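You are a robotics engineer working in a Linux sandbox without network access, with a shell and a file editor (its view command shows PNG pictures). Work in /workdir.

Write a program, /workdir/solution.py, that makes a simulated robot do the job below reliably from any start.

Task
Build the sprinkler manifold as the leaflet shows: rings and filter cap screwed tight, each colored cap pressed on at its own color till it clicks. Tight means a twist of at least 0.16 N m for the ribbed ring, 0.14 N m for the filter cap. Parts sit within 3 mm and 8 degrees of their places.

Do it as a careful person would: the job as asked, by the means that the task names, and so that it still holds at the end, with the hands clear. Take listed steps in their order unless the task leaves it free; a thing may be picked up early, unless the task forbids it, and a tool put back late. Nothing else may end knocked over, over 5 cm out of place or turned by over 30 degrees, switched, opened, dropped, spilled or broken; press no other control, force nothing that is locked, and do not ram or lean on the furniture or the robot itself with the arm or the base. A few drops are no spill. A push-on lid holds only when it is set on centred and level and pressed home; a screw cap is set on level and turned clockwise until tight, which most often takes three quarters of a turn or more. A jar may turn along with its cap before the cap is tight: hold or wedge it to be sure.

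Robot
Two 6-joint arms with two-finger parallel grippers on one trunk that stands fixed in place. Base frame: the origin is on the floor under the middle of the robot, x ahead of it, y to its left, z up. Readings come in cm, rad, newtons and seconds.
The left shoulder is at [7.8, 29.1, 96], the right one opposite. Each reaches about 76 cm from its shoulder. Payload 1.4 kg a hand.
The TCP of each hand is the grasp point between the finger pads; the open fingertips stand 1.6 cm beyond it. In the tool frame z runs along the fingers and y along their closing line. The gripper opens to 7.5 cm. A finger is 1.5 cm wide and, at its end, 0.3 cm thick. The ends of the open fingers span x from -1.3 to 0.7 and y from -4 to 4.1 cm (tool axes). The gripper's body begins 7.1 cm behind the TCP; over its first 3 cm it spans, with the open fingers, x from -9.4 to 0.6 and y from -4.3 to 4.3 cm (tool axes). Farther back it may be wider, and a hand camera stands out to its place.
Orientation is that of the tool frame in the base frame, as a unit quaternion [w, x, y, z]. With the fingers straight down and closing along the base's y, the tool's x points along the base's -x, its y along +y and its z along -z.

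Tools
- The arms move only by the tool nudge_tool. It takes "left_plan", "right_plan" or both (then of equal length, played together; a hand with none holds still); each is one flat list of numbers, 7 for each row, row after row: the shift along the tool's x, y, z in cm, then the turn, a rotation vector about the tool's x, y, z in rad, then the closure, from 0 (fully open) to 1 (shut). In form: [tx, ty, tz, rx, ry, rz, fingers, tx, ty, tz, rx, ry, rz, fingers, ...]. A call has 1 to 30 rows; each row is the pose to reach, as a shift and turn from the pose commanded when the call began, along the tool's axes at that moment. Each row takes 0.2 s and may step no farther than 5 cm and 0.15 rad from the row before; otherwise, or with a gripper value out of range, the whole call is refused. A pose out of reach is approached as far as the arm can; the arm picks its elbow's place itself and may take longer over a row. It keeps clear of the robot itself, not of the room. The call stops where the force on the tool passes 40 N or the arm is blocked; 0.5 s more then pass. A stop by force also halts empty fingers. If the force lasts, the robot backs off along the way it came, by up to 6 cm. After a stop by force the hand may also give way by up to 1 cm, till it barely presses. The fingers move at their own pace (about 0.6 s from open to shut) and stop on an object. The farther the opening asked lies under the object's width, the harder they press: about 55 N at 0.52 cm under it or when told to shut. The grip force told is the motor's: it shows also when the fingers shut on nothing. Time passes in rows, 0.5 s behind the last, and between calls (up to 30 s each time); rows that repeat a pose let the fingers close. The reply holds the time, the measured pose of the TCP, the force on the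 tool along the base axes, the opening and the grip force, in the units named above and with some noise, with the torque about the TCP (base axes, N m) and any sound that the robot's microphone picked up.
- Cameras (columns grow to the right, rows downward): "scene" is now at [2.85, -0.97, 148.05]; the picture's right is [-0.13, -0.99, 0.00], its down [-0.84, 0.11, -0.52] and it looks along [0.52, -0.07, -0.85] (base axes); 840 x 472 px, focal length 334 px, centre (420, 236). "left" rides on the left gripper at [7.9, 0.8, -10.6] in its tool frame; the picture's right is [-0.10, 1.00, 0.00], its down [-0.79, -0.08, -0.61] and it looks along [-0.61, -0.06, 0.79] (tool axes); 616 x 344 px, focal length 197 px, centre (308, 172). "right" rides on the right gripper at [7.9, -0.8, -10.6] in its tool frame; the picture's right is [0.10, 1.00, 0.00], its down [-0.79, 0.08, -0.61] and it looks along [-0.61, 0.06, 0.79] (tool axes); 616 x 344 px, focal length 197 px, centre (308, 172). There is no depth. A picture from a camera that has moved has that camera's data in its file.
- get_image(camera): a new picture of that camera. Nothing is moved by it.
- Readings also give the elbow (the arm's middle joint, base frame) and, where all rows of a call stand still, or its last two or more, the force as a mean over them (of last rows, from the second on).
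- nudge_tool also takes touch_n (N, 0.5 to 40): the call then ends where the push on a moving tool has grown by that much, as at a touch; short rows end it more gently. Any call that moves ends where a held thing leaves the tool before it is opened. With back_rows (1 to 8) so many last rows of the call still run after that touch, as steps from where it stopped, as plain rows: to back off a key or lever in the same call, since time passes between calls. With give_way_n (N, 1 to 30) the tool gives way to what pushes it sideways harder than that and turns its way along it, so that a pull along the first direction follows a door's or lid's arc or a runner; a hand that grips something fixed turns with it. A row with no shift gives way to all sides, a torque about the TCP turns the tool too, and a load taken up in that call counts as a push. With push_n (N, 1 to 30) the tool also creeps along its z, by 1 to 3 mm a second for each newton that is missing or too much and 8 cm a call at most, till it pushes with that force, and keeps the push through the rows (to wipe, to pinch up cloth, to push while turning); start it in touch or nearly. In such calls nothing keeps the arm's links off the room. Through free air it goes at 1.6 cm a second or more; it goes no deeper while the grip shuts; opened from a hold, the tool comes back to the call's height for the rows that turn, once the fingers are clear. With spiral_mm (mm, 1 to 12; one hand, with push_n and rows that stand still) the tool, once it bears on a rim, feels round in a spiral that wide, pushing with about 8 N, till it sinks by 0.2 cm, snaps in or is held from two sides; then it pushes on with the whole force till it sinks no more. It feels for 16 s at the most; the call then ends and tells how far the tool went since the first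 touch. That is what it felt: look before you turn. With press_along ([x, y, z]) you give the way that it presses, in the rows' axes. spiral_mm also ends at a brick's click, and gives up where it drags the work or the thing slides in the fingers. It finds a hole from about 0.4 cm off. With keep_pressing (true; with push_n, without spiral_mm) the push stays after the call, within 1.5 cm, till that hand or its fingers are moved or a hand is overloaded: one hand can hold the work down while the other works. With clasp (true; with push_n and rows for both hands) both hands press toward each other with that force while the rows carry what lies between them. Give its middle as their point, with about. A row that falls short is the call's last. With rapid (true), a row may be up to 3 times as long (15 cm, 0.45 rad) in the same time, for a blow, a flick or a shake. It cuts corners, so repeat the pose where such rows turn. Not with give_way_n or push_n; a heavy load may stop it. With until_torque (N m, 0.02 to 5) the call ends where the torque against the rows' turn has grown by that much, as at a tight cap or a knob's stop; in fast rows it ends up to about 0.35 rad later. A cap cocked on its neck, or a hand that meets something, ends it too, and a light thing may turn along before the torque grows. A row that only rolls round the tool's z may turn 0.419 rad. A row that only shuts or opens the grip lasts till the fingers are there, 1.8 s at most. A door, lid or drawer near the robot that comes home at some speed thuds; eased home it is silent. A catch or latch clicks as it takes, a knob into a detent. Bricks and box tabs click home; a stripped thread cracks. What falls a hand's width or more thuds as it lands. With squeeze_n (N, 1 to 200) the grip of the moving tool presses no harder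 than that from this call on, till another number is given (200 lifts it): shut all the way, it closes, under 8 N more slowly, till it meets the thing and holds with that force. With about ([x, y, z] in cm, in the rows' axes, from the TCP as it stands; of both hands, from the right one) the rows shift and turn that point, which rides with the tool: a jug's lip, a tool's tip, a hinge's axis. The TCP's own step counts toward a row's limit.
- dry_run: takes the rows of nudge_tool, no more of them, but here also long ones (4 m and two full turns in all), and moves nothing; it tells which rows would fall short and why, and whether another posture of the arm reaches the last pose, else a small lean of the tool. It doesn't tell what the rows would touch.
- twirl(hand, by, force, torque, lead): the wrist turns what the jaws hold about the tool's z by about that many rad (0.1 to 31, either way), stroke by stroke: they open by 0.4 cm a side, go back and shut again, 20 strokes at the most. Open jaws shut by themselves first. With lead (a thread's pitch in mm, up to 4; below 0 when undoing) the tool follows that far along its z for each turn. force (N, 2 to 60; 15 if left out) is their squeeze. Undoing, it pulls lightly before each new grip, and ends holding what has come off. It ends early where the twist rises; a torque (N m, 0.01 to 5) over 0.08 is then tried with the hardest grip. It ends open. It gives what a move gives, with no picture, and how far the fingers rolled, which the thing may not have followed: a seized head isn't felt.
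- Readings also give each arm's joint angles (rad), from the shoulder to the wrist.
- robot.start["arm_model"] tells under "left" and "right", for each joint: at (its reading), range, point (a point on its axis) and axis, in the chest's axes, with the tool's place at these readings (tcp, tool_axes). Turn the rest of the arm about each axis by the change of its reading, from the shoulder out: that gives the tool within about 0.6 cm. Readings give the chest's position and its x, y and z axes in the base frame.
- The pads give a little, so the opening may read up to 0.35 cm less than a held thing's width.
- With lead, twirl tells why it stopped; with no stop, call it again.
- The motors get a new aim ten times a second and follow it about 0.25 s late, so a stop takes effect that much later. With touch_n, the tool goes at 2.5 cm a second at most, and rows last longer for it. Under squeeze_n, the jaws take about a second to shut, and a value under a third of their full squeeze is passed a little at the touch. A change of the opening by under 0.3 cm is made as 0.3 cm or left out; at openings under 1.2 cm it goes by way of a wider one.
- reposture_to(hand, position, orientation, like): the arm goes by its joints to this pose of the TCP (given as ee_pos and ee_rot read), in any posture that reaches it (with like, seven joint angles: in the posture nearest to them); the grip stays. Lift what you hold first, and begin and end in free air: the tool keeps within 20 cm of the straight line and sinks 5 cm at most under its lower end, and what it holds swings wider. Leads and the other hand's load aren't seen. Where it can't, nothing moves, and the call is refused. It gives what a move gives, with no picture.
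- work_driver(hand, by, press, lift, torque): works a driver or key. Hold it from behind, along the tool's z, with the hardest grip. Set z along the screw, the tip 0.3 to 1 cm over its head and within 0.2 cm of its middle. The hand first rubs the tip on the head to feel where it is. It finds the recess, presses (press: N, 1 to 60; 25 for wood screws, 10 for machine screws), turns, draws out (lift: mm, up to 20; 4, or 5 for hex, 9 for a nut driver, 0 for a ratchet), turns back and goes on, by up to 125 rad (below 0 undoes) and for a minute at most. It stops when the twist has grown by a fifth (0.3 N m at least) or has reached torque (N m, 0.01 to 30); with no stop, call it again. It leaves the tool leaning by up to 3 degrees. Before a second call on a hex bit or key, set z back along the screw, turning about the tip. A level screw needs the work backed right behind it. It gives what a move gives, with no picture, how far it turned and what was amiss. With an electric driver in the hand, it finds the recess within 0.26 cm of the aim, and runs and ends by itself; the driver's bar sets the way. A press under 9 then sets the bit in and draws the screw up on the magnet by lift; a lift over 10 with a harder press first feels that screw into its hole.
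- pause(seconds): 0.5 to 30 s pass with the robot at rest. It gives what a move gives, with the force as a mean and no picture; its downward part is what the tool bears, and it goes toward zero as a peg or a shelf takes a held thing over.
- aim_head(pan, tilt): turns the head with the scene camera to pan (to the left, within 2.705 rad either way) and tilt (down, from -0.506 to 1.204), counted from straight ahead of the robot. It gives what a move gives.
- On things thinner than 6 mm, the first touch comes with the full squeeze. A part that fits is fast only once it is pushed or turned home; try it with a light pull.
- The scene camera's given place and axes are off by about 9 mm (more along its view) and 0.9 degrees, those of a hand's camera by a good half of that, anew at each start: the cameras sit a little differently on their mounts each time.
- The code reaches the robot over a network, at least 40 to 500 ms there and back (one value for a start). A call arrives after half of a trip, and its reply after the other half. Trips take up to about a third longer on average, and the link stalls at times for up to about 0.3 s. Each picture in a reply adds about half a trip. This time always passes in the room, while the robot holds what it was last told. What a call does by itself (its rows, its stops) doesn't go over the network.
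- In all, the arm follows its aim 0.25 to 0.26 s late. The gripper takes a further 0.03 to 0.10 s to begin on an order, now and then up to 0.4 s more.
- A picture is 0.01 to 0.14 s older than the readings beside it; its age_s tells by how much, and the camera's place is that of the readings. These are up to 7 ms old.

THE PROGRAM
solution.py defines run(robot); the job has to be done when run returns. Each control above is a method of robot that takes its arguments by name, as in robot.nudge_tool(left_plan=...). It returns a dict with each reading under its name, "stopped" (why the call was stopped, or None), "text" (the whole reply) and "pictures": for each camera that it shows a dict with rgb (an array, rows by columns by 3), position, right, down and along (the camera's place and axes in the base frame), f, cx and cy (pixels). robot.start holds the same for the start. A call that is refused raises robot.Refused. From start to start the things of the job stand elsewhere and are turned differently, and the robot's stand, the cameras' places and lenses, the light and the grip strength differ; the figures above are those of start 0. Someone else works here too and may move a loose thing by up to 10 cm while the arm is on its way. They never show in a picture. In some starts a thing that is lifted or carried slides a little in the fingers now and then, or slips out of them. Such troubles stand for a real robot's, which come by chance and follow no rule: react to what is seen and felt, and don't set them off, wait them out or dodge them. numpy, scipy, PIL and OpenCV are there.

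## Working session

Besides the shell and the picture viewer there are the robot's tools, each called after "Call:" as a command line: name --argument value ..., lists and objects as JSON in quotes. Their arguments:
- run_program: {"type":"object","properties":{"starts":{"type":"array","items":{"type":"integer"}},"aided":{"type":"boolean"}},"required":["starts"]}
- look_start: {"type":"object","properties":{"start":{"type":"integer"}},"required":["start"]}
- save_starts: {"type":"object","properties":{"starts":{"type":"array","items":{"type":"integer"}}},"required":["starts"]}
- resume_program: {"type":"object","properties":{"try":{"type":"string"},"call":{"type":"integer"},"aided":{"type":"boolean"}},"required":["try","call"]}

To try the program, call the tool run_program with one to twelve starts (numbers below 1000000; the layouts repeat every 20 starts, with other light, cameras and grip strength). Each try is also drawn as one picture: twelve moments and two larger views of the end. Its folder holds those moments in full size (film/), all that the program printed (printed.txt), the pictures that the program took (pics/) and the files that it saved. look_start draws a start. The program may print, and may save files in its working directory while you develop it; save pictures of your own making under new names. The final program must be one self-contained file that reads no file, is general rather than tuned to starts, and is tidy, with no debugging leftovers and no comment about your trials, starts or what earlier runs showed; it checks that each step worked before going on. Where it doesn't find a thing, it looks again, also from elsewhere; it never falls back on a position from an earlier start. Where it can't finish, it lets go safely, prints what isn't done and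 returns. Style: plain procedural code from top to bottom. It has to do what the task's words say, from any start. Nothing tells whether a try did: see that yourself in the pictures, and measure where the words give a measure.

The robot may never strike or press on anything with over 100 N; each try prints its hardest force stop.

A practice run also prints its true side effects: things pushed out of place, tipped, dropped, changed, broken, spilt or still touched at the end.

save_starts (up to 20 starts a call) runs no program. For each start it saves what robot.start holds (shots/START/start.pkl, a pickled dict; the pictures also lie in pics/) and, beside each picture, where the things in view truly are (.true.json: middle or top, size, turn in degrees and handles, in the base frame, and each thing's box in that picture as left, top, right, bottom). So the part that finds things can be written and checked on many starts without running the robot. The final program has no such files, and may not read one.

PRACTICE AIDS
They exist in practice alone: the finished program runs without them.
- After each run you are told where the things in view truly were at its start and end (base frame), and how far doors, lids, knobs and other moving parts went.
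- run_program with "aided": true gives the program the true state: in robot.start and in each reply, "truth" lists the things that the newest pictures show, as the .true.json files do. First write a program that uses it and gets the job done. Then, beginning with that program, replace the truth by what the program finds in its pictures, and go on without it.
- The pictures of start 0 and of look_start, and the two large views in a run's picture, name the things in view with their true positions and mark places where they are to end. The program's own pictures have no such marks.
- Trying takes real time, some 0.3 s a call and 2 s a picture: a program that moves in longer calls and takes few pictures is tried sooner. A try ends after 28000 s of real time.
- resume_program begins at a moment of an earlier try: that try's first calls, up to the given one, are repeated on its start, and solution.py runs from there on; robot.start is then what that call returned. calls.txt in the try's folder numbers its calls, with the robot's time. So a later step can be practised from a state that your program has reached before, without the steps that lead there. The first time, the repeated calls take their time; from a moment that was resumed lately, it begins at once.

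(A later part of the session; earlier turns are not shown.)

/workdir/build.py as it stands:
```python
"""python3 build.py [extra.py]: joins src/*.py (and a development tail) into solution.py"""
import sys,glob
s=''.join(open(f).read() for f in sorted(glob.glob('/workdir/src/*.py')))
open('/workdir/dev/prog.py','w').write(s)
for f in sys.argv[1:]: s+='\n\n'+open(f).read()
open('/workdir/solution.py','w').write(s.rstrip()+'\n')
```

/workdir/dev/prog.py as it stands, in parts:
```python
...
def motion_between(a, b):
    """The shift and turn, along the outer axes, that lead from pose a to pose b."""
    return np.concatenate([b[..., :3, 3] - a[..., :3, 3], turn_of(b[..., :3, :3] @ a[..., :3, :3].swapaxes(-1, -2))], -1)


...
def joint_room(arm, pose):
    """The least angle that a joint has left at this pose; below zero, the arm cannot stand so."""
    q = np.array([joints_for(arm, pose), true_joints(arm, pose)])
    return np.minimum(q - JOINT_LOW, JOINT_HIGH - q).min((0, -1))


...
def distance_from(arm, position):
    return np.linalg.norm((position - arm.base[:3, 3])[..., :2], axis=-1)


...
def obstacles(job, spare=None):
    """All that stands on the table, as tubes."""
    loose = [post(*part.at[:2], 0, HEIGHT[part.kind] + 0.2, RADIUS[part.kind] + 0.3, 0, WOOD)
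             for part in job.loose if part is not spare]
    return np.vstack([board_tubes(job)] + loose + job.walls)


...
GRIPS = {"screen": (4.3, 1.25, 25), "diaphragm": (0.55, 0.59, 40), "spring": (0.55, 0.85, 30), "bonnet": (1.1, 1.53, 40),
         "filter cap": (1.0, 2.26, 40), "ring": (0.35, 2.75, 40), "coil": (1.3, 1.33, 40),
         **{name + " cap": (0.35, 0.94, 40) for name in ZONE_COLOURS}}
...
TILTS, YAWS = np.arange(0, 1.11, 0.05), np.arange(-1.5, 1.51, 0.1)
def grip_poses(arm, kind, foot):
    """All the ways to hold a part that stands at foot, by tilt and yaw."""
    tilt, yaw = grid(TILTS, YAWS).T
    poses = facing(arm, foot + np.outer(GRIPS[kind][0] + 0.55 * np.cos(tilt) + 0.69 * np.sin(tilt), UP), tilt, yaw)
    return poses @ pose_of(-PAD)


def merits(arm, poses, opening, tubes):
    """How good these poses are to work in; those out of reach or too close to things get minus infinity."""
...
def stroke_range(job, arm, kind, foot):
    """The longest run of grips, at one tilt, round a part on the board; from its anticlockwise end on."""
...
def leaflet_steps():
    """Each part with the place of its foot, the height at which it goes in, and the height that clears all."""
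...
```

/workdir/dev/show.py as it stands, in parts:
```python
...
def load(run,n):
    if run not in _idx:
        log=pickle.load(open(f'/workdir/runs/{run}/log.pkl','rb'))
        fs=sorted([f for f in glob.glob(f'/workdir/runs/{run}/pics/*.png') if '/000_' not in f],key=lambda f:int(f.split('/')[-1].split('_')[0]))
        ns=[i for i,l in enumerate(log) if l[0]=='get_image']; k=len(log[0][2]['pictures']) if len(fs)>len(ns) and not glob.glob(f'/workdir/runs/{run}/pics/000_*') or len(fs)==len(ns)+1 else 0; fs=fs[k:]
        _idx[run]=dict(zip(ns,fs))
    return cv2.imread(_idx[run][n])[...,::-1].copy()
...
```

```bash
cd /workdir; cat src/50_handle.py src/60_main.py
```

```text
# ---------------------------------------------------------------- taking a part

# How high above a part's foot the fingertips take it, its radius there, and the squeeze.
GRIPS = {"screen": (4.3, 1.25, 25), "diaphragm": (0.55, 0.59, 40), "spring": (0.55, 0.85, 30), "bonnet": (1.1, 1.53, 40),
         "filter cap": (1.0, 2.26, 40), "ring": (0.35, 2.75, 40), "coil": (1.3, 1.33, 40),
         **{name + " cap": (0.35, 0.94, 40) for name in ZONE_COLOURS}}
PAD = np.array([0, 0, 1.05])
TILTS, YAWS = np.arange(0, 1.11, 0.05), np.arange(-1.5, 1.51, 0.1)


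def grip_poses(arm, kind, foot):
    """All the ways to hold a part that stands at foot, by tilt and yaw."""
    tilt, yaw = grid(TILTS, YAWS).T
    poses = facing(arm, foot + np.outer(GRIPS[kind][0] + 0.55 * np.cos(tilt) + 0.69 * np.sin(tilt), UP), tilt, yaw)
    return poses @ pose_of(-PAD)


def merits(arm, poses, opening, tubes):
    """How good these poses are to work in; those out of reach or too close to things get minus infinity."""
    room = np.minimum(joint_room(arm, poses), joint_room(arm, raised(poses, 2)))
    gap = np.full(len(poses), -1.0)
    if (room > 0).any():
        gap[room > 0] = clearance(poses[room > 0], hand_balls(arm, opening), tubes)
    away = unit((poses[:, :3, 3] - arm.base[:3, 3]) * [1, 1, 0])
    merit = 3 * np.minimum(room, 0.15) + np.minimum(room, 0.45) + 2 * np.minimum(gap, 0.3)
    return np.where(gap > 0, merit - 0.5 * np.arccos(-poses[:, 2, 2].clip(-1, 1)) - 0.3 * (poses[:, :3, 1] * away).sum(1) ** 2, -np.inf)


def jaw_width(kind):
    return min(2 * GRIPS[kind][1] + 1.7, FULL_OPENING)


def choose_grip(job, arm, part, goal):
    """The best grip that serves both where the part stands and at its goal, and its merit."""
    tubes, poses = obstacles(job, part), grip_poses(arm, part.kind, part.at)
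    there = merits(arm, grip_poses(arm, part.kind, goal), 2 * GRIPS[part.kind][1] + 0.6, tubes)
    merit = merits(arm, poses, jaw_width(part.kind), tubes) + there.reshape(len(TILTS), -1).max(1).repeat(len(YAWS))
    return poses[merit.argmax()], merit.max()


def part_edges(view, kind, pose, around):
    """The edges by which a part is measured. Bare wire shows dark at its sides and bright at its foot."""
    foot, axis = pose[:3, 3], pose[:3, 2]
    own = np.array([tube(foot, axis, HEIGHT[kind], 0.83, 0, (1, 1, 1))]) if kind == "spring" else part_tubes(kind, foot, axis)
    points, normals, steps = clear_edges(view, *outline(view, own, NO_BOXES, 1.5), np.vstack([own, around]), BOARD_BOXES, False)
    if kind != "spring":
        return points, normals, steps
    height = (points - foot) @ axis
    bright = (height < 0.01) & (np.abs(normals[:, 1]) > 0.85)
    keep = bright | (np.abs(normals[:, 0]) > 0.8)
    return points[keep], normals[keep], np.where(bright[:, None], -np.sign(steps) * [45, 65, 105], 0.6 * steps)[keep]


def fit_part(job, view, kind, pose, prior, reaches):
    """Fits a part, expected with its foot and axis at pose, to the picture."""
    around, pivot = board_tubes(job), pose[:3, 3] + pose[:3, 2] * HEIGHT[kind] / 2

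    def shifted(motion):
        return pose_of(pivot + motion[:3], turn(motion[3:])) @ pose_of(-pivot) @ pose

    fit = fit_motion(view, lambda motion: part_edges(view, kind, shifted(motion), around), pivot, prior, reaches)
    fit.pose = shifted(fit.motion)
    return fit


def settle(job, arm, pose, tolerance, tries=4):
    """Moves to the pose, and aims off against what the joints' friction leaves."""
    aim = pose
    for _ in range(tries):
        stopped = move(job, arm, aim)["stopped"]
        miss = (here(arm) - pose)[:3, 3]
        if stopped or np.linalg.norm(miss * [1, 1, 0.3]) < tolerance:
            break
        aim = pose_of(-np.clip(0.5 * miss + 0.3 * (pose - aim)[:3, 3], -0.2, 0.2)) @ pose


def lower(job, arm, depth, force=4):
    """Goes down in short steps by this much, or till the tool bears on something; tells whether it does."""
    start = aimed(arm)
    for down in np.linspace(0, depth, int(depth / 0.22) + 2)[1:]:
        if move(job, arm, raised(start, -down))["stopped"] or arm.force[2] > force:
            return True
    return False


def held_foot(arm):
    return here(arm) @ arm.held.pose


def measure_held(job, arm, view, depth=0.1):
    """Fits the held part to the picture; it can slide and turn only in the plane of the pads."""
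    tool, foot = here(arm)[:3, :3], held_foot(arm)
    sight = unit(foot[:3, 3] - view.C)
    prior = np.zeros((6, 6))
    prior[:3, :3] = np.eye(3) / 0.4 ** 2 + np.outer(sight, sight) / depth ** 2
    prior[3:, 3:] = tool @ np.diag(np.array([0.01, 0.03, 0.01]) ** -2) @ tool.T
    fit = fit_part(job, view, arm.held.kind, foot, prior, (5, 3, 2, 2))
    job.note("held", arm, view, arm.held.kind, fit)
    if fit.share > 0.4:
        arm.held.pose = inv(here(arm)) @ fit.pose
    return fit.share > 0.4


def holds(arm):
    return abs(arm.opening - 2 * GRIPS[arm.held.kind][1] + 0.1) < 0.35


def pick(job, arm, part, grip):
    """Takes the part from the table with this grip and lifts it; tells whether it is in the hand."""
    kind, grip = part.kind, pose_of(-part.at) @ grip
    arm.closure = 1 - jaw_width(kind) / FULL_OPENING
    travel(job, arm, drawn_in(arm, raised(pose_of(part.at) @ grip, 6)))
    view = hand_view(job, arm)
    found = locate(view, board_tubes(job), kind, part.at)
    if found is None:
        return False
    part.at = found
    for height in (2, 0, 0, 0):
        fit = fit_part(job, view, kind, pose_of(part.at), spread((0.5, 0.5, 0.05), 0.002), (4, 3, 2, 2))
        job.note("table", arm, view, kind, fit)
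        if fit.share < 0.4:
            return False
        part.at = fit.pose[:3, 3] * [1, 1, 0]
        goal = raised(pose_of(part.at) @ grip, height)
        if np.linalg.norm((here(arm) - goal)[:3, 3]) < 0.15:
            break
        settle(job, arm, goal, 0.08)
        view = hand_view(job, arm)
    arm.held = SimpleNamespace(kind=kind, pose=inv(here(arm)) @ pose_of(part.at))
    arm.held.pose[1, 3] = 0
    set_jaws(job, arm, 0, squeeze_n=GRIPS[kind][2], hold=4)
    job.loose = [other for other in job.loose if other is not part]
    move(job, arm, raised(here(arm), 2))
    return holds(arm) and measure_held(job, arm, hand_view(job, arm))


# ---------------------------------------------------------------- putting a part in its place

def carrying_poses(arm, foot):
    """The tool's poses, all around, at which the held part stands upright at foot."""
    axis = arm.held.pose[:3, 2]
    level = pose_of(arm.held.pose[:3, 3], np.array([unit(cross(Y_AXIS, axis)), unit(cross(axis, cross(Y_AXIS, axis))), axis]).T)
    return pose_of(foot, spin(UP, np.arange(0, 2 * np.pi, 0.05))) @ inv(level)


def carrying_pose(arm, foot):
    """Of those poses, the one nearest to the present one."""
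    now = held_foot(arm)
    upright = turn(cross(now[:3, 2], UP)) @ now[:3, :3]
    return pose_of(foot, upright) @ inv(arm.held.pose)


def carry(job, arm, foot, height):
    """Brings the held part to this height above foot, from the best side."""
    poses = carrying_poses(arm, foot)
    merit = merits(arm, poses, arm.opening + 0.6, obstacles(job))
    travel(job, arm, raised(poses[merit.argmax() if merit.max() > -np.inf else joint_room(arm, poses).argmax()], height))


def let_go(job, arm, gap=0.5, rise=3):
    arm.closure = 1 - min(arm.opening + 2 * gap, FULL_OPENING) / FULL_OPENING
    send(job, arm, [arm.aim, arm.aim, arm.q], hold=2)
    move(job, arm, raised(here(arm), rise))
    arm.held = None


def set_down(job, arm, spot):
    """Stands the held part on the table."""
    carry(job, arm, spot, 1.5)
    if holds(arm):
        measure_held(job, arm, hand_view(job, arm))
        move(job, arm, carrying_pose(arm, spot + 0.4 * UP))
        lower(job, arm, 1.5, 3)
        job.note("down", arm)
        job.loose.append(SimpleNamespace(kind=arm.held.kind, at=held_foot(arm)[:3, 3] * [1, 1, 0]))
    let_go(job, arm)


def look_at_board(job, arm, learn=False):
    """Corrects the arm's place by a picture of the board; gives the picture as then placed."""
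    picture = take_picture(job, arm)
    view = placed_view(arm, picture)
    if arm.held:
        view = mask_tubes(view, part_tubes(arm.held.kind, *held_foot(arm)[:3, [3, 2]].T), 7)
    sight_board(job, arm, view, learn)
    return placed_view(arm, picture)


def insert(job, arm, step):
    """Lowers the held part into its place, centring it anew whenever it stands on a rim."""
    def over(height):
        return np.r_[step.at[:2], height]

    carry(job, arm, step.at, step.clear - step.at[2] + 1.2)
    view = look_at_board(job, arm, learn=True)
    if not holds(arm) or (step.kind != "spring" and not measure_held(job, arm, view)):
        return False
    if step.clear > step.entry:
        settle(job, arm, carrying_pose(arm, over(step.clear + 0.4)), 0.1, 2)
    for tap in range(8):
        above = over(step.entry + 0.25)
        settle(job, arm, carrying_pose(arm, above), 0.04, 2 if tap == 0 else 4)
        if tap == 0:
            look_at_board(job, arm)
            settle(job, arm, carrying_pose(arm, above), 0.04)
        job.note("above", arm, at=step.at)
        bears = lower(job, arm, 0.85)
        if not bears and held_foot(arm)[2, 3] > step.at[2] + 0.8:
            move(job, arm, raised(aimed(arm), step.at[2] + 0.4 - held_foot(arm)[2, 3]), step=0.5, touch_n=14)
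        if not bears:
            lower(job, arm, held_foot(arm)[2, 3] - step.at[2] + 0.7)
        job.note("landed", arm, at=step.at)
        view = look_at_board(job, arm)
        job.note("seen", arm, view, step.kind, at=step.at)
        if held_foot(arm)[2, 3] < (step.at[2] + step.entry) / 2:
            return True
        sight, foot = held_foot(arm)[:3, 3] - view.C, held_foot(arm)
        foot[:3, 3] += sight * np.clip((step.entry - foot[2, 3]) / sight[2], -0.025, 0.025)
        arm.held.pose = inv(here(arm)) @ foot
        move(job, arm, raised(here(arm), 0.3))
    return False


# ---------------------------------------------------------------- screwing and pressing

TIGHT, SCREWING_SQUEEZE = 0.33, 22


def stroke_range(job, arm, kind, foot):
    """The longest run of grips, at one tilt, round a part on the board; from its anticlockwise end on."""
    poses = grip_poses(arm, kind, foot).reshape(len(TILTS), len(YAWS), 4, 4)[:, ::-1]
    merit = merits(arm, poses.reshape(-1, 4, 4), 2 * GRIPS[kind][1] + 1.2, obstacles(job)).reshape(len(TILTS), -1)
    good = (merit > -np.inf) & (joint_room(arm, poses) > 0.08)
    runs = [(k, run) for k, row in enumerate(good) for run in np.split(np.flatnonzero(row), np.flatnonzero(np.diff(np.flatnonzero(row)) > 1) + 1)]
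    k, run = max(runs, key=lambda r: min(len(r[1]), 21) - 20 * TILTS[r[0]])
    spare = max(len(run) - 21, 0) // 2
    return poses[k, run[spare:len(run) - spare]]


def turned(pose, centre, angles):
    """The pose, turned about the upright line through centre."""
    return pose_of(centre, spin(UP, angles)) @ pose_of(-centre) @ pose


def screw(job, arm, step):
    """Turns the part, set on its thread, clockwise in strokes until it is tight; tells whether it is."""
    kind, foot = step.kind, held_foot(arm)[:3, 3]
    first = turned(aimed(arm), foot, np.linspace(0, -0.6, 13))
    count = max(np.argmin(np.r_[merits(arm, first, arm.opening, obstacles(job)) > -np.inf, False]), 2)
    play(job, arm, joints_for(arm, first[:count]))
    job.note("started", arm, at=step.at)
    arm.held, total, width = None, 0.05 * count, 2 * GRIPS[kind][1] + 1.0
    set_jaws(job, arm, width, hold=3)
    poses = stroke_range(job, arm, kind, np.r_[step.at[:2], step.entry])
    travel(job, arm, raised(poses[len(poses) // 2], 0.5))
    look_at_board(job, arm)
    at = len(poses) // 2
    while total < 25:
        stroke = raised(poses, -min(THREAD_LEAD * total / (2 * np.pi), step.entry - step.at[2]))
        play(job, arm, np.vstack([arm.aim, joints_for(arm, stroke[at::-1])]))
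        set_jaws(job, arm, 0, squeeze_n=SCREWING_SQUEEZE, hold=4)
        before = arm.moment[2]
        play(job, arm, joints_for(arm, raised(stroke, -np.linspace(0.03, 0.12, len(stroke)))), until_torque=TIGHT)
        at = np.abs(motion_between(stroke, aimed(arm))[:, 5]).argmin()
        total += 0.1 * at
        twist = arm.moment[2]
        if at < len(stroke) - 2:
            send(job, arm, joints_for(arm, turned(aimed(arm), step.at, np.array([-0.035, -0.07]))))
            twist = max(twist, arm.moment[2])
        job.say("stroke", round(total, 1), at, len(stroke), round(before, 2), round(twist, 2), arm.opening, arm.force.round())
        set_jaws(job, arm, width, hold=3)
        if twist > TIGHT:
            break
    move(job, arm, raised(aimed(arm), 3))
    return total < 25


# ---------------------------------------------------------------- the job

def begin(robot):
    head = make_view(robot.start["pictures"]["scene"])
    given = pose_of(head.C, head.R)
    find_board(head)
    board = given @ inv(pose_of(head.C, head.R))
    room = inv(pose_of(board[:3, 3], spin(UP, turn_of(board[:3, :3])[2])))
    arms = {name: make_arm(name, robot.start, room) for name in SIDES}
    return SimpleNamespace(robot=robot, arms=arms, room=room, head=pose_of(head.C, head.R), built=[], loose=[], walls=[], note=lambda *a, **k: None, say=lambda *a: None)


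def head_view(job):
    for arm in job.arms.values():
        park(job, arm)
    view = make_view(job.robot.get_image(camera="scene")["pictures"]["scene"])
    view.C, view.R = job.head[:3, 3], job.head[:3, :3]
    fit_camera(view, board_tubes(job), np.zeros(3), spread(1.0, 0.01), (3, 2, 2))
    return view


def learn_arm(job, arm):
    """Looks at the board from several sides to learn how the arm and its camera truly stand."""
    target, mounts = np.array([0, 4.0 * SIDES[arm.name], 3]), []
    for back, height, tilt, yaw, opening in ((14, 22, 0.3, 0, 7.5), (16, 19, 0.5, 0.45, 5), (16, 19, 0.5, -0.45, 3),
                                             (3, 16, 0.15, 0, 6), (24, 15, 0.65, 0, 4), (0, 17, 0.6, 0.1, 2)):
        pose = facing(arm, target * [1, 1, 0] + height * UP, tilt, yaw)
        pose[:3, 3] -= back * unit(-pose[:3, 0] * [1, 1, 0])
        arm.closure = 1 - opening / FULL_OPENING
        travel(job, arm, drawn_in(arm, drawn_in(arm, pose)))
        picture = take_picture(job, arm)
        mounts.append(fit_mount(arm, picture))
        best = sorted(mounts, key=lambda m: -m[1].count)[:4]
        arm.mount = moved(arm.given_mount, np.median([motion_between(arm.given_mount, m[0]) for m in best], axis=0))
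        sight_board(job, arm, placed_view(arm, picture))


def leaflet_steps():
    """Each part with the place of its foot, the height at which it goes in, and the height that clears all."""
    def step(kind, x, y, seat, entry, clear=None):
        return SimpleNamespace(kind=kind, at=np.array([x, y, seat]), entry=entry, clear=clear or entry)

    steps = [step("screen", CUP_X, FILTER_Y, 2.15, 6.03)]
    steps += [step("diaphragm", CUP_X, y, CUP_FLOOR, CUP_TOP) for y in VALVE_Y]
    steps += [step("spring", CUP_X, y, CUP_FLOOR + 0.3, CUP_FLOOR + 1.6) for y in VALVE_Y]
    steps += [step("bonnet", CUP_X, y, CUP_TOP - 0.46, CUP_TOP, CUP_FLOOR + 1.9) for y in VALVE_Y]
    steps += [step("filter cap", CUP_X, FILTER_Y, 5.2, 6.03, 7.9)]
    steps += [step("ring", CUP_X, y, 5.37, 6.0, 8.1) for y in VALVE_Y]
    steps += [step("coil", STEM_X, y, STEM_FOOT, STEM_TOP) for y in VALVE_Y]
    steps += [step(name + " cap", STEM_X, y, 7.67, STEM_TOP) for name, y in zip(ZONE_COLOURS, VALVE_Y)]
    return steps


def survey(job):
    view = head_view(job)
    job.loose = [match for match in detect(view, board_tubes(job)) if -23 < match.at[0] < 32 and abs(match.at[1]) < 62]
    job.bare = survey_table(table_mask(view, board_tubes(job)))[2]


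def free_spots(job, giver, taker, spare):
    """Bare places on the table, those nearest to both arms and farthest from other things first."""
    room = cv2.distanceTransform(np.uint8(job.bare), cv2.DIST_L2, 5)[::6, ::6].ravel() * CELL
    spots = grid(TABLE_X[::6], TABLE_Y[::6], [0])
    for part in job.loose:
        if part is not spare:
            room = np.minimum(room, np.linalg.norm(spots - part.at, axis=1) - RADIUS[part.kind])
    cost = np.maximum(distance_from(giver, spots) - 55, 0) / 2 + np.abs(distance_from(taker, spots) - 42) / 2 - 3 * np.minimum(room, 6)
    return [spots[k] for k in np.argsort(cost)[:40:4] if room[k] > 2.8]


def plan_fetch(job, step):
    """The arm, part and grip to go on with, and the spot where to stand the part first (None if there is no need)."""
    ease = {name: merits(arm, grip_poses(arm, step.kind, step.at), 2 * GRIPS[step.kind][1] + 0.6, obstacles(job)).max()
            for name, arm in job.arms.items()}
    taker = job.arms[max(ease, key=ease.get)]
    parts = [part for part in job.loose if part.kind == step.kind]
    options = [(arm, part, *choose_grip(job, arm, part, step.at)) for part in parts for arm in job.arms.values()
               if ease[arm.name] > ease[taker.name] - 0.2]
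    if options and max(option[3] for option in options) > 2 * ease[taker.name] - 0.6:
        return *max(options, key=lambda option: option[3])[:3], None
    options = [(arm, part, choose_grip(job, arm, part, part.at)[1]) for part in parts for arm in job.arms.values()]
    arm, part, _ = max(options, key=lambda option: option[2])
    options = [(spot, *choose_grip(job, arm, part, spot)) for spot in free_spots(job, arm, taker, part)[:4]]
    spot, grip, _ = max(options, key=lambda option: option[2])
    return arm, part, grip, spot


def take_over(job, arm):
    """Clears the way for this arm, and lets it learn its errors if it is new to the work."""
    for other in job.arms.values():
        if other is not arm:
            park(job, other)
    if not arm.sightings:
        learn_arm(job, arm)
```

```bash
cd /workdir; cat exp/e1.py exp/e2.py exp/e4.py dev/devrun.py dev/shownotes.py dev/calls.py dev/labelled.py dev/harness.py; ls runs; ls pics | head -50
```

```text
import sys; sys.path.insert(0,'/workdir/dev')
from devrun import Dev
def run(robot):
    dev=Dev(robot,globals()); job=dev.start()
    try:
        survey(job); dev.say([(p.kind,p.at[:2].round().tolist()) for p in job.loose])
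        for k,step in enumerate(leaflet_steps()[:10]):
            dev.check(k)
            for attempt in range(4):
                arm,part,grip,spot=plan_fetch(job,step); dev.say('plan',step.kind,arm.name,part.at,spot,round(np.arccos(-grip[2,2]),2)); take_over(job,arm)
                if not pick(job,arm,part,grip):
                    dev.say('pick failed',arm.opening)
                    if arm.held: return
                    survey(job); continue
                if spot is not None: set_down(job,arm,spot); continue
                ok=insert(job,arm,step); dev.say('insert',ok)
                if not ok: return
                z=held_foot(arm)[2,3]; let_go(job,arm,0.25); v=look_at_board(job,arm)
                if step.kind=='screen': step.at[2]=z
                f=fit_part(job,v,step.kind,pose_of(step.at),spread((.3,.3,.01),.002),(3,2,2)); job.note('placed',arm,v,step.kind,f)
                job.built.append(SimpleNamespace(kind=step.kind,at=f.pose[:3,3] if step.kind=='diaphragm' else step.at)); break
        dev.check(10)
    finally: dev.end()
import sys; sys.path.insert(0,'/workdir/dev')
from devrun import Dev
def fetch(job,dev,step):
    for attempt in range(4):
        arm,part,grip,spot=plan_fetch(job,step); dev.say('plan',step.kind,arm.name,part.at,spot,round(np.arccos(-grip[2,2]),2)); take_over(job,arm)
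        if not pick(job,arm,part,grip):
            dev.say('pick failed',arm.opening); survey(job); continue
        if spot is not None: set_down(job,arm,spot); continue
        return arm
def extra(r): return r['text'].split('head pan')[-1].partition('\n')[2][:150]
def tr(job,name,at):
    T=job.robot.truth; T=T['things'] if isinstance(T,dict) else T
    c=[(placed(job.room,np.array(t['centre'])),t) for t in T if name in t['name']]
    if not c: return None
    p,t=min(c,key=lambda x:np.linalg.norm(x[0][:2]-at[:2])); return t['centre'],t['foot_top_z'],t['yaw'],t['tilt']
def run(robot):
    dev=Dev(robot,globals()); job=dev.start('014_start1/ck_10'); S=leaflet_steps()
    try:
        for k in (11,):
            step=S[k]; arm=fetch(job,dev,step)
            carry(job,arm,step.at,4); measure_held(job,arm,look_at_board(job,arm,True)); over=lambda z:np.r_[step.at[:2],z]
            settle(job,arm,carrying_pose(arm,over(8.4)),.1,2); settle(job,arm,carrying_pose(arm,over(6.7)),.05,2); look_at_board(job,arm); settle(job,arm,carrying_pose(arm,over(6.7)),.04); 
            job.note('above',arm,look_at_board(job,arm),'ring',at=step.at); dev.say(tr(job,'ring',step.at))
            lower(job,arm,2); job.note('landed',arm,look_at_board(job,arm),'ring',at=step.at); dev.say(tr(job,'ring',step.at)); dev.check('landed')
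            base=pose_of(held_foot(arm)[:3,3]*[1,1,0]); P0=inv(base)@aimed(arm); a=0; tot=0
            def go(b,**o):
                return play(job,arm,joints_for(arm,base@pose_of(np.zeros(3),spin(UP,np.linspace(a,b,12)))@P0),**o)
            for stroke in range(14):
                o=[]
                while a>-0.49:
                    r=go(a-0.5); a-=.5; tot+=.5; o.append(round(float(arm.moment[2]),2))
                    if extra(r): o.append(extra(r))
                job.note('turned',arm,look_at_board(job,arm),step.kind,at=step.at); dev.say('stroke',tot,o,tr(job,'ring',step.at))
                w=arm.opening; set_jaws(job,arm,w+.8,hold=3); P0=raised(P0,.15); go(.5); a=.5; set_jaws(job,arm,0,squeeze_n=15,hold=4); P0=raised(P0,-.15)
            let_go(job,arm); job.built.append(SimpleNamespace(kind=step.kind,at=step.at)); dev.check(f'done{k}')
    finally: dev.end()
import sys; sys.path.insert(0,'/workdir/dev')
from devrun import Dev
def fetch(job,dev,step):
    for attempt in range(4):
        arm,part,grip,spot=plan_fetch(job,step); dev.say('plan',step.kind,arm.name,part.at,spot,round(np.arccos(-grip[2,2]),2)); take_over(job,arm)
        if not pick(job,arm,part,grip):
            dev.say('pick failed',arm.opening); survey(job); continue
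        if spot is not None: set_down(job,arm,spot); continue
        return arm
def extra(r): return r['text'].split('head pan')[-1].partition('\n')[2][:150]
def tr(job,name,at):
    T=job.robot.truth; T=T['things'] if isinstance(T,dict) else T
    c=[(placed(job.room,np.array(t['centre'])),t) for t in T if name in t['name']]
    if not c: return None
    p,t=min(c,key=lambda x:np.linalg.norm(x[0][:2]-at[:2])); return t['centre'],t['foot_top_z'],t['yaw'],t['tilt']
def seton(job,arm,step):
    carry(job,arm,step.at,step.clear+1.2-step.at[2]); measure_held(job,arm,look_at_board(job,arm,True)); over=lambda z:np.r_[step.at[:2],z]
    settle(job,arm,carrying_pose(arm,over(step.clear+.4)),.1,2); settle(job,arm,carrying_pose(arm,over(step.entry+.5)),.05,2); look_at_board(job,arm); settle(job,arm,carrying_pose(arm,over(step.entry+.5)),.04)
    lower(job,arm,2); job.note('landed',arm,look_at_board(job,arm),step.kind,at=step.at)
def run(robot):
    dev=Dev(robot,globals()); job=dev.start('014_start1/ck_10'); S=leaflet_steps()
    try:
        for k in (14,17,10,12):
            step=S[k]; arm=fetch(job,dev,step)
            if k==14: dev.say(insert(job,arm,step)); let_go(job,arm,rise=5)
            if k==17:
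                seton(job,arm,step)
                for i in range(12):
                    r=move(job,arm,raised(aimed(arm),-.15)); dev.say(held_foot(arm)[:3,3],arm.force.round(),extra(r))
                    if arm.force[2]>30: break
                job.note('pressed',arm,look_at_board(job,arm),step.kind,at=step.at); move(job,arm,here(arm)); let_go(job,arm)
            if k in(10,12): seton(job,arm,step); dev.say(screw(job,arm,step))
            v=look_at_board(job,arm); f=fit_part(job,v,step.kind,pose_of(step.at),spread((.03,.03,.5),.002),(5,3,2,2)); job.note('placed',arm,v,step.kind,f)
            job.built.append(SimpleNamespace(kind=step.kind,at=step.at)); dev.check(f'done{k}')
    finally: dev.end()
"""Development only: notes, checkpoints."""
import sys,pickle,time,os,numpy as np
from harness import Logged
np.set_printoptions(precision=2,suppress=True,linewidth=200)
class Dev:
    def __init__(s,robot,G):
        s.robot=Logged(robot); s.G=G; s.notes=[]; s.base=0; s.cpu0=time.process_time()
    def start(s,ck=None):
        G=s.G
        if ck:
            job,s.base=pickle.load(open(f'/workdir/runs/{ck}.pkl','rb')); job.robot=s.robot
        else: job=G['begin'](s.robot)
        job.note=s.note; job.say=s.say; s.job=job; return job
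    def say(s,*a): 
        with open('notes.txt','a') as f: print(s.base+s.robot.n,*a,file=f)
    def note(s,tag,arm,view=None,kind=None,fit=None,at=None):
        G=s.G; d=dict(tag=tag,n=s.robot.n,arm=arm.name,tool=G['here'](arm),opening=arm.opening,mount=arm.mount,kind=kind,force=arm.force,built=[(b.kind,b.at) for b in s.job.built]); o=[tag]
        if arm.held: d['foot']=G['held_foot'](arm); d['kind']=arm.held.kind
        if view is not None: d.update(cam=G['pose_of'](view.C,view.R),f=view.f,n=max(i for i,l in enumerate(s.robot.log) if l[0]=='get_image'))
        if fit is not None: d['fit']=fit; o+=[kind,fit.pose[:3,3],'d',fit.motion[:3],np.degrees(fit.motion[3:]).round(1),fit.count,round(fit.share,2)]
        elif arm.held: o+=[d['foot'][:3,3]-(0 if at is None else at*[1,1,0]),'F',arm.force.round(0),'tilt',round(float(np.arccos(min(1,-d['tool'][2,2]))),2)]
        T=s.robot.truth; T=T['things'] if isinstance(T,dict) else T
        if T and view is not None and d['kind']:
            p=fit.pose if fit is not None else d['foot']; c=[(G['placed'](s.job.room,np.array(t['centre'])),t) for t in T if d['kind'].split()[0] in t['name']]
            if c:
                q,t=min(c,key=lambda x:np.linalg.norm(x[0][:2]-p[:2,3])); d['truth']=t; o+=['T',t['centre'][:2],round(t['foot_top_z'][0]-74,1),t['tilt']]
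        s.notes.append(d); s.say(*o)
    def check(s,name):
        job=s.job; r,n=job.robot,job.note; job.robot=job.note=job.say=None
        pickle.dump((job,s.base+s.robot.n),open(f'ck_{name}.pkl','wb')); job.robot,job.note,job.say=r,n,s.say; s.say('== checkpoint',name,'t',s.robot.t); s.save()
    def save(s): s.robot.save(); pickle.dump(s.notes,open('notes.pkl','wb'))
    def end(s): s.save(); print('wall',round(time.time()-s.robot.t0),'cpu',round(time.process_time()-s.cpu0),'t',s.robot.t)
import sys; from show import *
def show(run,sel,out='/workdir/pics/m1.png',cols=4,half=(55,45),sc=3.6,model=True):
    N=pickle.load(open(f'/workdir/runs/{run}/notes.pkl','rb')); ims=[]
    for r in N:
        if 'cam' in r and sel(r):
            v=vw(load(run,r['n']),r['cam'],r['f']); P=r['fit'].pose if 'fit' in r else r['foot']; k=r['kind']
            T=part_tubes(k,P[:3,3],P[:3,2]); B=np.vstack([BOARD_TUBES]+[part_tubes(*b) for b in r['built']]); A=np.vstack([T,B]); c=project(v,P[:3,3]+P[:3,2]*HEIGHT[k]/2).round().astype(int)
            e=lambda X:clear_edges(v,*outline(v,X,NO_BOXES,4),A,BOARD_BOXES)[0]
            im=draw(v,[(e(T),(255,0,255)),(e(B),(0,255,255))] if model else None,sc,(c[0]-half[0],c[1]-half[1],c[0]+half[0],c[1]+half[1]),gamma=.6)
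            cv2.putText(im,f"{r['n']} {r['tag']}",(4,16),0,.55,(255,255,255),1,cv2.LINE_AA); ims.append(im)
    tile(ims,cols,out); return N
if __name__=='__main__': show(sys.argv[1],eval('lambda r:'+sys.argv[2]),model=len(sys.argv)<4)
import sys; from show import *
run,a,b=sys.argv[1],int(sys.argv[2]),int(sys.argv[3]); h=sys.argv[4] if len(sys.argv)>4 else 'right'
log=pickle.load(open(f'/workdir/runs/{run}/log.pkl','rb')); prev=None
for i,(name,k,r) in enumerate(log):
    if name=='get_image':
        if a<=i<=b: print(i,'image')
        continue
    P=read_pose(r,h)
    if a<=i<=b and prev is not None:
        pl=np.reshape(k.get(h+'_plan',np.zeros(7)),(-1,7)); txt=r['text'].split('head pan')[-1].split('\n',1)[-1] if '\n' in r['text'].split('head pan')[-1] else ''
        print(i,len(pl),'cmd',(prev[:3,:3]@pl[-1,:3]*10).round(1),'got',((P-prev)[:3,3]*10).round(1),'rot',np.degrees(motion_between(prev,P)[3:]).round(1),'F',r[h+'_ft_force'],'M',r[h+'_moment'],r[h+'_opening'],{x:y for x,y in k.items() if 'plan' not in x} or '',txt.replace('(right hand)','').replace('the force on the tool changed by as much as was asked','touch').split('; the commanded')[0][:int(sys.argv[5]) if len(sys.argv)>5 else 80])
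    prev=P
import sys; sys.path.insert(0,'/workdir/dev')
from show import *
def mask_hand(v,mount,op):
    w=SimpleNamespace(**{**vars(v),'C':mount[:3,3],'R':mount[:3,:3]}); h=np.zeros_like(v.hidden)
    for c in (finger_corners(op,-1),finger_corners(op,1),grid([-9.4,.9],[-5,5],[-6.3,-9])): cv2.fillConvexPoly(h,cv2.convexHull(project(w,c.reshape(-1,3)).astype(np.int32)),1)
    v.hidden=cv2.dilate(h,np.ones((5,5)))
H=pickle.load(open('/workdir/dev/heads.pkl','rb'))
for d in H: d['view'].rgb=d['view'].rgb.astype(np.float32)
mounts={(s,n):M for s,n,M in pickle.load(open('/workdir/dev/fing.pkl','rb'))[1]}
def hands(step=1):
    for s in (1,2,3,4):
        job,out=pickle.load(open(f'/workdir/runs/007_start{s}/survey.pkl','rb'))
        for o in [o for o in out if o['fit'].share>.5 and not o['small']][::step]:
            v=vw(load(f'007_start{s}',o['n']),o['seen']@job.arms[o['name']].mount,o['f']); mask_hand(v,mounts[s,o['name']],o['opening'])
            yield dict(s=s,n=o['n'],view=v,parts=H[s]['parts'])
def parked():
    for s in (1,2,3,4):
        log=pickle.load(open(f'/workdir/runs/007_start{s}/log.pkl','rb')); n=[i for i,l in enumerate(log) if l[0]=='get_image'][0]
        v=make_view(dict(log[n][2]['pictures']['scene'],rgb=load(f'007_start{s}',n))); find_board(v); yield dict(s=s,n=n,view=v,parts=H[s]['parts'])
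"""Development only: logs every call of the robot."""
import pickle, time, numpy as np
class Logged:
    def __init__(s, robot):
        s._r=robot; s.start=robot.start; s.Refused=robot.Refused; s.log=[('start',{},s.slim(robot.start))]; s.t0=time.time(); s.t=robot.start.get('t',0); s.truth=robot.start.get('truth')
    def slim(s,rep):
        o=dict(rep); o.pop('arm_model',None)
        o['pictures']={c:{k:v for k,v in p.items() if k!='rgb'} for c,p in (rep.get('pictures') or {}).items()}
        return o
    def __getattr__(s,name):
        f=getattr(s._r,name)
        def g(**k):
            rep=f(**k); s.log.append((name,k,s.slim(rep))); s.t=rep.get('t',s.t); s.truth=rep.get('truth',s.truth); return rep
        return g
    @property
    def n(s): return len(s.log)-1
    def save(s): pickle.dump(s.log,open('log.pkl','wb'))
002_start0
003_start0
003_start1
003_start2
004_start0
005_start0
006_start0
007_start1
007_start2
007_start3
007_start4
008_start2
009_start2
010_start1
011_start1
011_start2
012_start1
013_start1
014_start1
015_start1
016_start1
017_start1
018_start1
m1.png
```

View /workdir/start0/pics/000_scene.png

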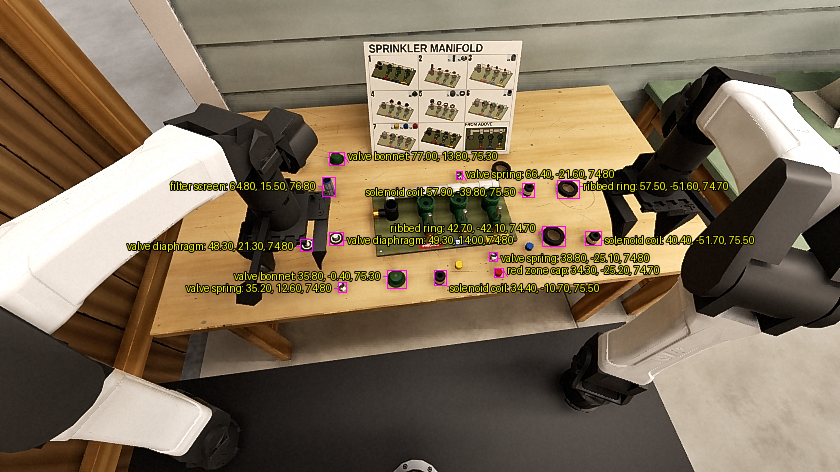

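```bash
cd /workdir; python3 - <<'E'
import re
p='src/50_handle.py'; s=open(p).read()
s=s.replace('''    poses = grip_poses(arm, kind, foot).reshape(len(TILTS), len(YAWS), 4, 4)[:, ::-1]
    merit = merits(arm, poses.reshape(-1, 4, 4), 2 * GRIPS[kind][1] + 1.2, obstacles(job)).reshape(len(TILTS), -1)
    good = (merit > -np.inf) & (joint_room(arm, poses) > 0.08)
''','''    poses = grip_poses(arm, kind, foot)
    good = (merits(arm, poses, 2 * GRIPS[kind][1] + 1.2, obstacles(job)) > -np.inf) & (joint_room(arm, poses) > 0.08)
    poses, good = poses.reshape(len(TILTS), len(YAWS), 4, 4)[:, ::-1], good.reshape(len(TILTS), -1)[:, ::-1]
''')
open(p,'w').write(s)
p='exp/e4.py'; s=open(p).read()
s=s.replace('(14,17,10,12)','(10,12,11,13)')
open(p,'w').write(s)
E
python3 build.py exp/e4.py; cd dev; python3 - <<'E'
import pickle,numpy as np
from prog import *
job,_=pickle.load(open('/workdir/runs/014_start1/ck_10.pkl','rb'))
S=leaflet_steps()
for k in (10,11,12,13):
  for n,arm in job.arms.items():
    st=S[k]
    try:
        P=stroke_range(job,arm,st.kind,np.r_[st.at[:2],st.entry]); print(k,n,len(P),np.arccos(-P[0,2,2]).round(2),distance_from(arm,st.at).round(), np.degrees(motion_between(P[0],P[-1])[5]).round())
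    except Exception as e: print(k,n,e)
E
```

```text
10 left 18 0.75 60.0 -97.0
10 right 22 0.35 52.0 -120.0
11 left index 0 is out of bounds for axis 0 with size 0
11 right 21 0.15 49.0 -115.0
12 left index 0 is out of bounds for axis 0 with size 0
12 right 21 0.05 47.0 -115.0
13 left index 0 is out of bounds for axis 0 with size 0
13 right 21 0.05 47.0 -115.0
```

Call:
resume_program --try "014_start1" --call 436 --aided true

```text
start 1: the program ran to its end; ended at 1182 s after 172 calls; force stops 0; side effects: sv ring2 is still touched; picture: runs/019_start1/film.png
truly, at the start (base frame, cm): valve diaphragm middle [63.1, 9.0, 74.8], turned 147.0 degrees; valve spring middle [37.8, 7.9, 74.8], turned -148.0 degrees; valve bonnet middle [45.5, 23.2, 75.3], turned -24.0 degrees; solenoid coil middle [34.9, -43.4, 75.5], turned -77.0 degrees; valve diaphragm middle [39.5, -21.8, 74.8], turned -54.0 degrees; valve spring middle [57.3, 6.5, 74.8], turned 19.0 degrees; valve bonnet middle [36.1, -9.3, 75.3], turned -140.0 degrees; solenoid coil middle [61.1, -58.7, 75.5], turned -134.0 degrees; valve diaphragm middle [53.8, 29.3, 74.8], turned -167.0 degrees; valve spring middle [66.5, -9.4, 74.8], turned -119.0 degrees; valve bonnet middle [48.7, 11.7, 75.3], turned -26.0 degrees; solenoid coil middle [44.5, -50.6, 75.5], turned -133.0 degrees; filter screen middle [52.9, 4.2, 76.8], turned -10.0 degrees; ribbed ring middle [46.4, -42.2, 74.7], turned 47.0 degrees; red zone cap middle [37.5, -37.8, 74.7], turned 7.0 degrees; ribbed ring middle [54.4, -51.2, 74.7], turned 109.0 degrees
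truly, at the end (base frame, cm): valve bonnet middle [53.9, -32.4, 80.9], turned -111.0 degrees; solenoid coil middle [34.9, -43.4, 75.5], turned -77.0 degrees; valve bonnet middle [53.9, -15.1, 80.9], turned -150.0 degrees; solenoid coil middle [61.1, -58.7, 75.5], turned -134.0 degrees; valve spring middle [66.5, -9.4, 74.8], turned -119.0 degrees; valve bonnet middle [53.9, -23.7, 80.9], turned -65.0 degrees; solenoid coil middle [44.5, -50.6, 75.5], turned -133.0 degrees; filter screen middle [54.0, -5.9, 79.0], turned -20.0 degrees; ribbed ring middle [54.0, -23.7, 80.1], turned 37.0 degrees; red zone cap middle [37.5, -37.8, 74.7], turned 7.0 degrees; ribbed ring middle [54.0, -52.2, 74.7], turned 110.0 degrees; blue zone cap middle [33.5, -30.1, 74.7], turned 77.0 degrees; ribbed ring middle [58.9, -42.5, 76.7], turned -178.0 degrees; yellow zone cap middle [37.8, -31.5, 74.7], turned -48.0 degrees; filter cap middle [54.0, -6.0, 80.8], turned -142.0 degrees; manifold leaflet middle [82.3, -30.1, 87.3], turned -92.0 degrees
wall 351 cpu 5 t 1180.7
```

```bash
cd /workdir; cat runs/019_start1/notes.txt | cut -c1-220; cat runs/019_start1/printed.txt | tail -5
```

```text
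436 plan filter cap left [17.73 22.66  0.  ] [-15.5  23.    0. ] 0.95
440 table filter cap [17.77 23.35 -0.08] d [ 0.19 -0.09 -0.08] [ 0.  0. -0.] 137 0.93 T [70.2, 3.5] 0.0 0
442 table filter cap [17.62 23.36 -0.08] d [-0.16  0.01 -0.08] [ 0. -0. -0.] 133 0.82 T [70.2, 3.5] 0.0 0
446 table filter cap [17.6  23.33 -0.15] d [-0.02 -0.03 -0.15] [ 0. -0. -0.] 132 0.8 T [70.2, 3.5] 0.0 0
449 table filter cap [17.6  23.3  -0.14] d [ 0.   -0.03 -0.14] [ 0. -0. -0.] 134 0.82 T [70.2, 3.5] 0.0 0
452 held filter cap [17.65 23.36  1.84] d [0.03 0.02 0.03] [ 0.3 -1.   0. ] 61 0.66 T [70.2, 3.6] 1.7 0
454 held filter cap [-15.51  23.19   1.4 ] d [ 0.03 -0.07 -0.13] [ 0.3  0.5 -0. ] 71 0.81 T [37.1, 3.6] 1.7 1
460 down [-15.3   22.94  -0.4 ] F [-1.  1.  3.] tilt 0.95
462 plan filter cap right [-15.3   22.94  -0.  ] None 0.35
465 table filter cap [-14.92  22.66  -0.05] d [ 0.03 -0.01 -0.05] [0. 0. 0.] 133 0.98 T [37.4, 3.4] 0.0 0
467 table filter cap [-14.83  22.52  -0.05] d [ 0.09 -0.14 -0.05] [0. 0. 0.] 128 0.89 T [37.4, 3.4] 0.0 0
470 table filter cap [-14.83  22.56  -0.1 ] d [ 0.    0.04 -0.1 ] [-0.  0.  0.] 147 0.97 T [37.4, 3.4] 0.0 0
473 held filter cap [-14.82  22.53   1.7 ] d [0.1  0.09 0.  ] [-0.9  0.8  0. ] 76 0.84 T [37.4, 3.3] 1.8 0
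475 held filter cap [ 1.76 13.3   8.86] d [ 0.03  0.03 -0.03] [ 0.   0.1 -0. ] 76 0.85 T [54.0, -6.1] 9.1 1
488 landed [ 0.04 -0.04  5.98] F [3. 1. 6.] tilt 0.37 T [53.9, -6.2] 6.1 1
489 started [0.14 0.07 5.75] F [-5. -3.  0.] tilt 0.37
495 stroke 2.8 21 22 0.0 0.08 4.26 [ 0. -0.  0.]
499 stroke 4.8 21 22 -0.01 -0.06 4.26 [1. 1. 0.]
503 stroke 7.0 21 22 -0.05 -0.03 4.26 [-3. -2.  0.]
507 stroke 9.0 21 22 -0.09 0.06 4.26 [-6. -3. -0.]
511 stroke 11.1 21 22 -0.01 0.04 4.26 [-7. -4.  1.]
516 stroke 12.8 17 22 -0.07 0.59 4.26 [-7. -5.  0.]
518 True
519 placed filter cap [ 1.62 13.32  5.18] d [ 0.02  0.01 -0.02] [-0.  0. -0.] 92 0.69 T [54.0, -6.0] 5.3 0
519 == checkpoint done10 t 982.2
519 plan ring right [ -5.9  -22.82   0.  ] None 0.2
521 table ring [ -6.05 -22.82  -0.04] d [ 0.1  -0.07 -0.04] [ 0. -0. -0.] 169 0.8 T [46.4, -42.2] 0.0 0
523 table ring [ -6.08 -22.84  -0.06] d [-0.03 -0.02 -0.06] [ 0.  0. -0.] 142 0.68 T [46.4, -42.2] 0.0 0
526 table ring [ -6.12 -22.88  -0.04] d [-0.04 -0.04 -0.04] [0. 0. 0.] 104 0.52 T [46.4, -42.2] 0.0 0
529 held ring [ -5.92 -22.74   1.73] d [ 0.21 -0.08 -0.  ] [-0.1 -0.7 -0. ] 124 0.84 T [46.4, -42.1] 1.8 0
531 held ring [ 1.41 -4.21  9.19] d [ 0.04  0.01 -0.05] [ 0.1 -0.5  0. ] 113 0.77 T [53.7, -23.5] 9.3 0
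541 landed [-0.03 -0.02  6.06] F [2. 0. 4.] tilt 0.18 T [53.9, -23.7] 6.2 1
542 started [ 0.05 -0.11  5.87] F [-6. -1. -1.] tilt 0.18
548 stroke 2.6 20 21 -0.08 -0.07 5.51 [4. 1. 1.]
552 stroke 4.6 20 21 -0.02 0.08 5.39 [2. 0. 0.]
556 stroke 6.6 20 21 0.03 0.0 5.45 [1. 0. 0.]
560 stroke 8.6 20 21 0.09 0.07 5.54 [7. 1. 1.]
564 stroke 10.6 20 21 0.0 -0.01 5.57 [5. 1. 2.]
568 stroke 12.6 20 21 -0.04 0.01 5.51 [1. 0. 0.]
573 stroke 13.4 7 21 -0.02 0.36 5.39 [1. 1. 1.]
575 True
576 placed ring [ 1.62 -4.38  5.33] d [ 0.02  0.01 -0.04] [-0.  0. -0.] 127 0.73 T [54.0, -23.7] 5.4 0
576 == checkpoint done12 t 1133.0
576 plan ring right [  2.1  -31.84   0.  ] None 0.3
578 table ring [  1.93 -31.91  -0.03] d [-0.05  0.   -0.03] [-0. -0.  0.] 164 0.79 T [54.4, -51.2] 0.0 0
583 table ring [  1.93 -31.88  -0.04] d [ 0.    0.03 -0.04] [ 0. -0. -0.] 139 0.69 T [54.4, -51.2] 0.0 0
588 table ring [  2.02 -31.89  -0.01] d [ 0.08 -0.01 -0.01] [ 0.  0. -0.] 113 0.58 T [54.4, -51.2] 0.0 0
591 held ring [  2.48 -31.94   1.9 ] d [-0.    0.01 -0.07] [-0.2 -0.7  0. ] 126 0.83 T [54.8, -51.3] 1.9 0
592 placed ring [1.6  4.31 5.37] d [0. 0. 0.] [0. 0. 0.] 0 0.0 T [54.0, -23.7] 5.4 0
592 == checkpoint done11 t 1156.7
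592 plan ring right [  6.3  -23.14   0.  ] None 0.35
594 table ring [  6.22 -23.16  -0.02] d [-0.05 -0.18 -0.02] [ 0. -0. -0.] 156 0.76 T [58.7, -42.4] 0.0 0
599 table ring [  6.25 -23.22  -0.07] d [ 0.03 -0.06 -0.07] [ 0.  0. -0.] 123 0.62 T [58.7, -42.4] 0.0 0
604 table ring [  6.37 -23.24  -0.03] d [ 0.12 -0.02 -0.03] [0.  0.1 0. ] 123 0.65 T [58.7, -42.4] 0.0 0
607 held ring [  6.55 -23.3    1.85] d [-0.15  0.06 -0.31] [-0.2 -0.6  0. ] 133 0.87 T [58.8, -42.5] 1.9 0
608 placed ring [  1.59 -13.08   5.48] d [-0.01  0.01  0.11] [ 0. -0.  0.] 14 0.16 T [54.0, -23.7] 5.4 0
608 == checkpoint done13 t 1180.7
wall 351 cpu 5 t 1180.7
```

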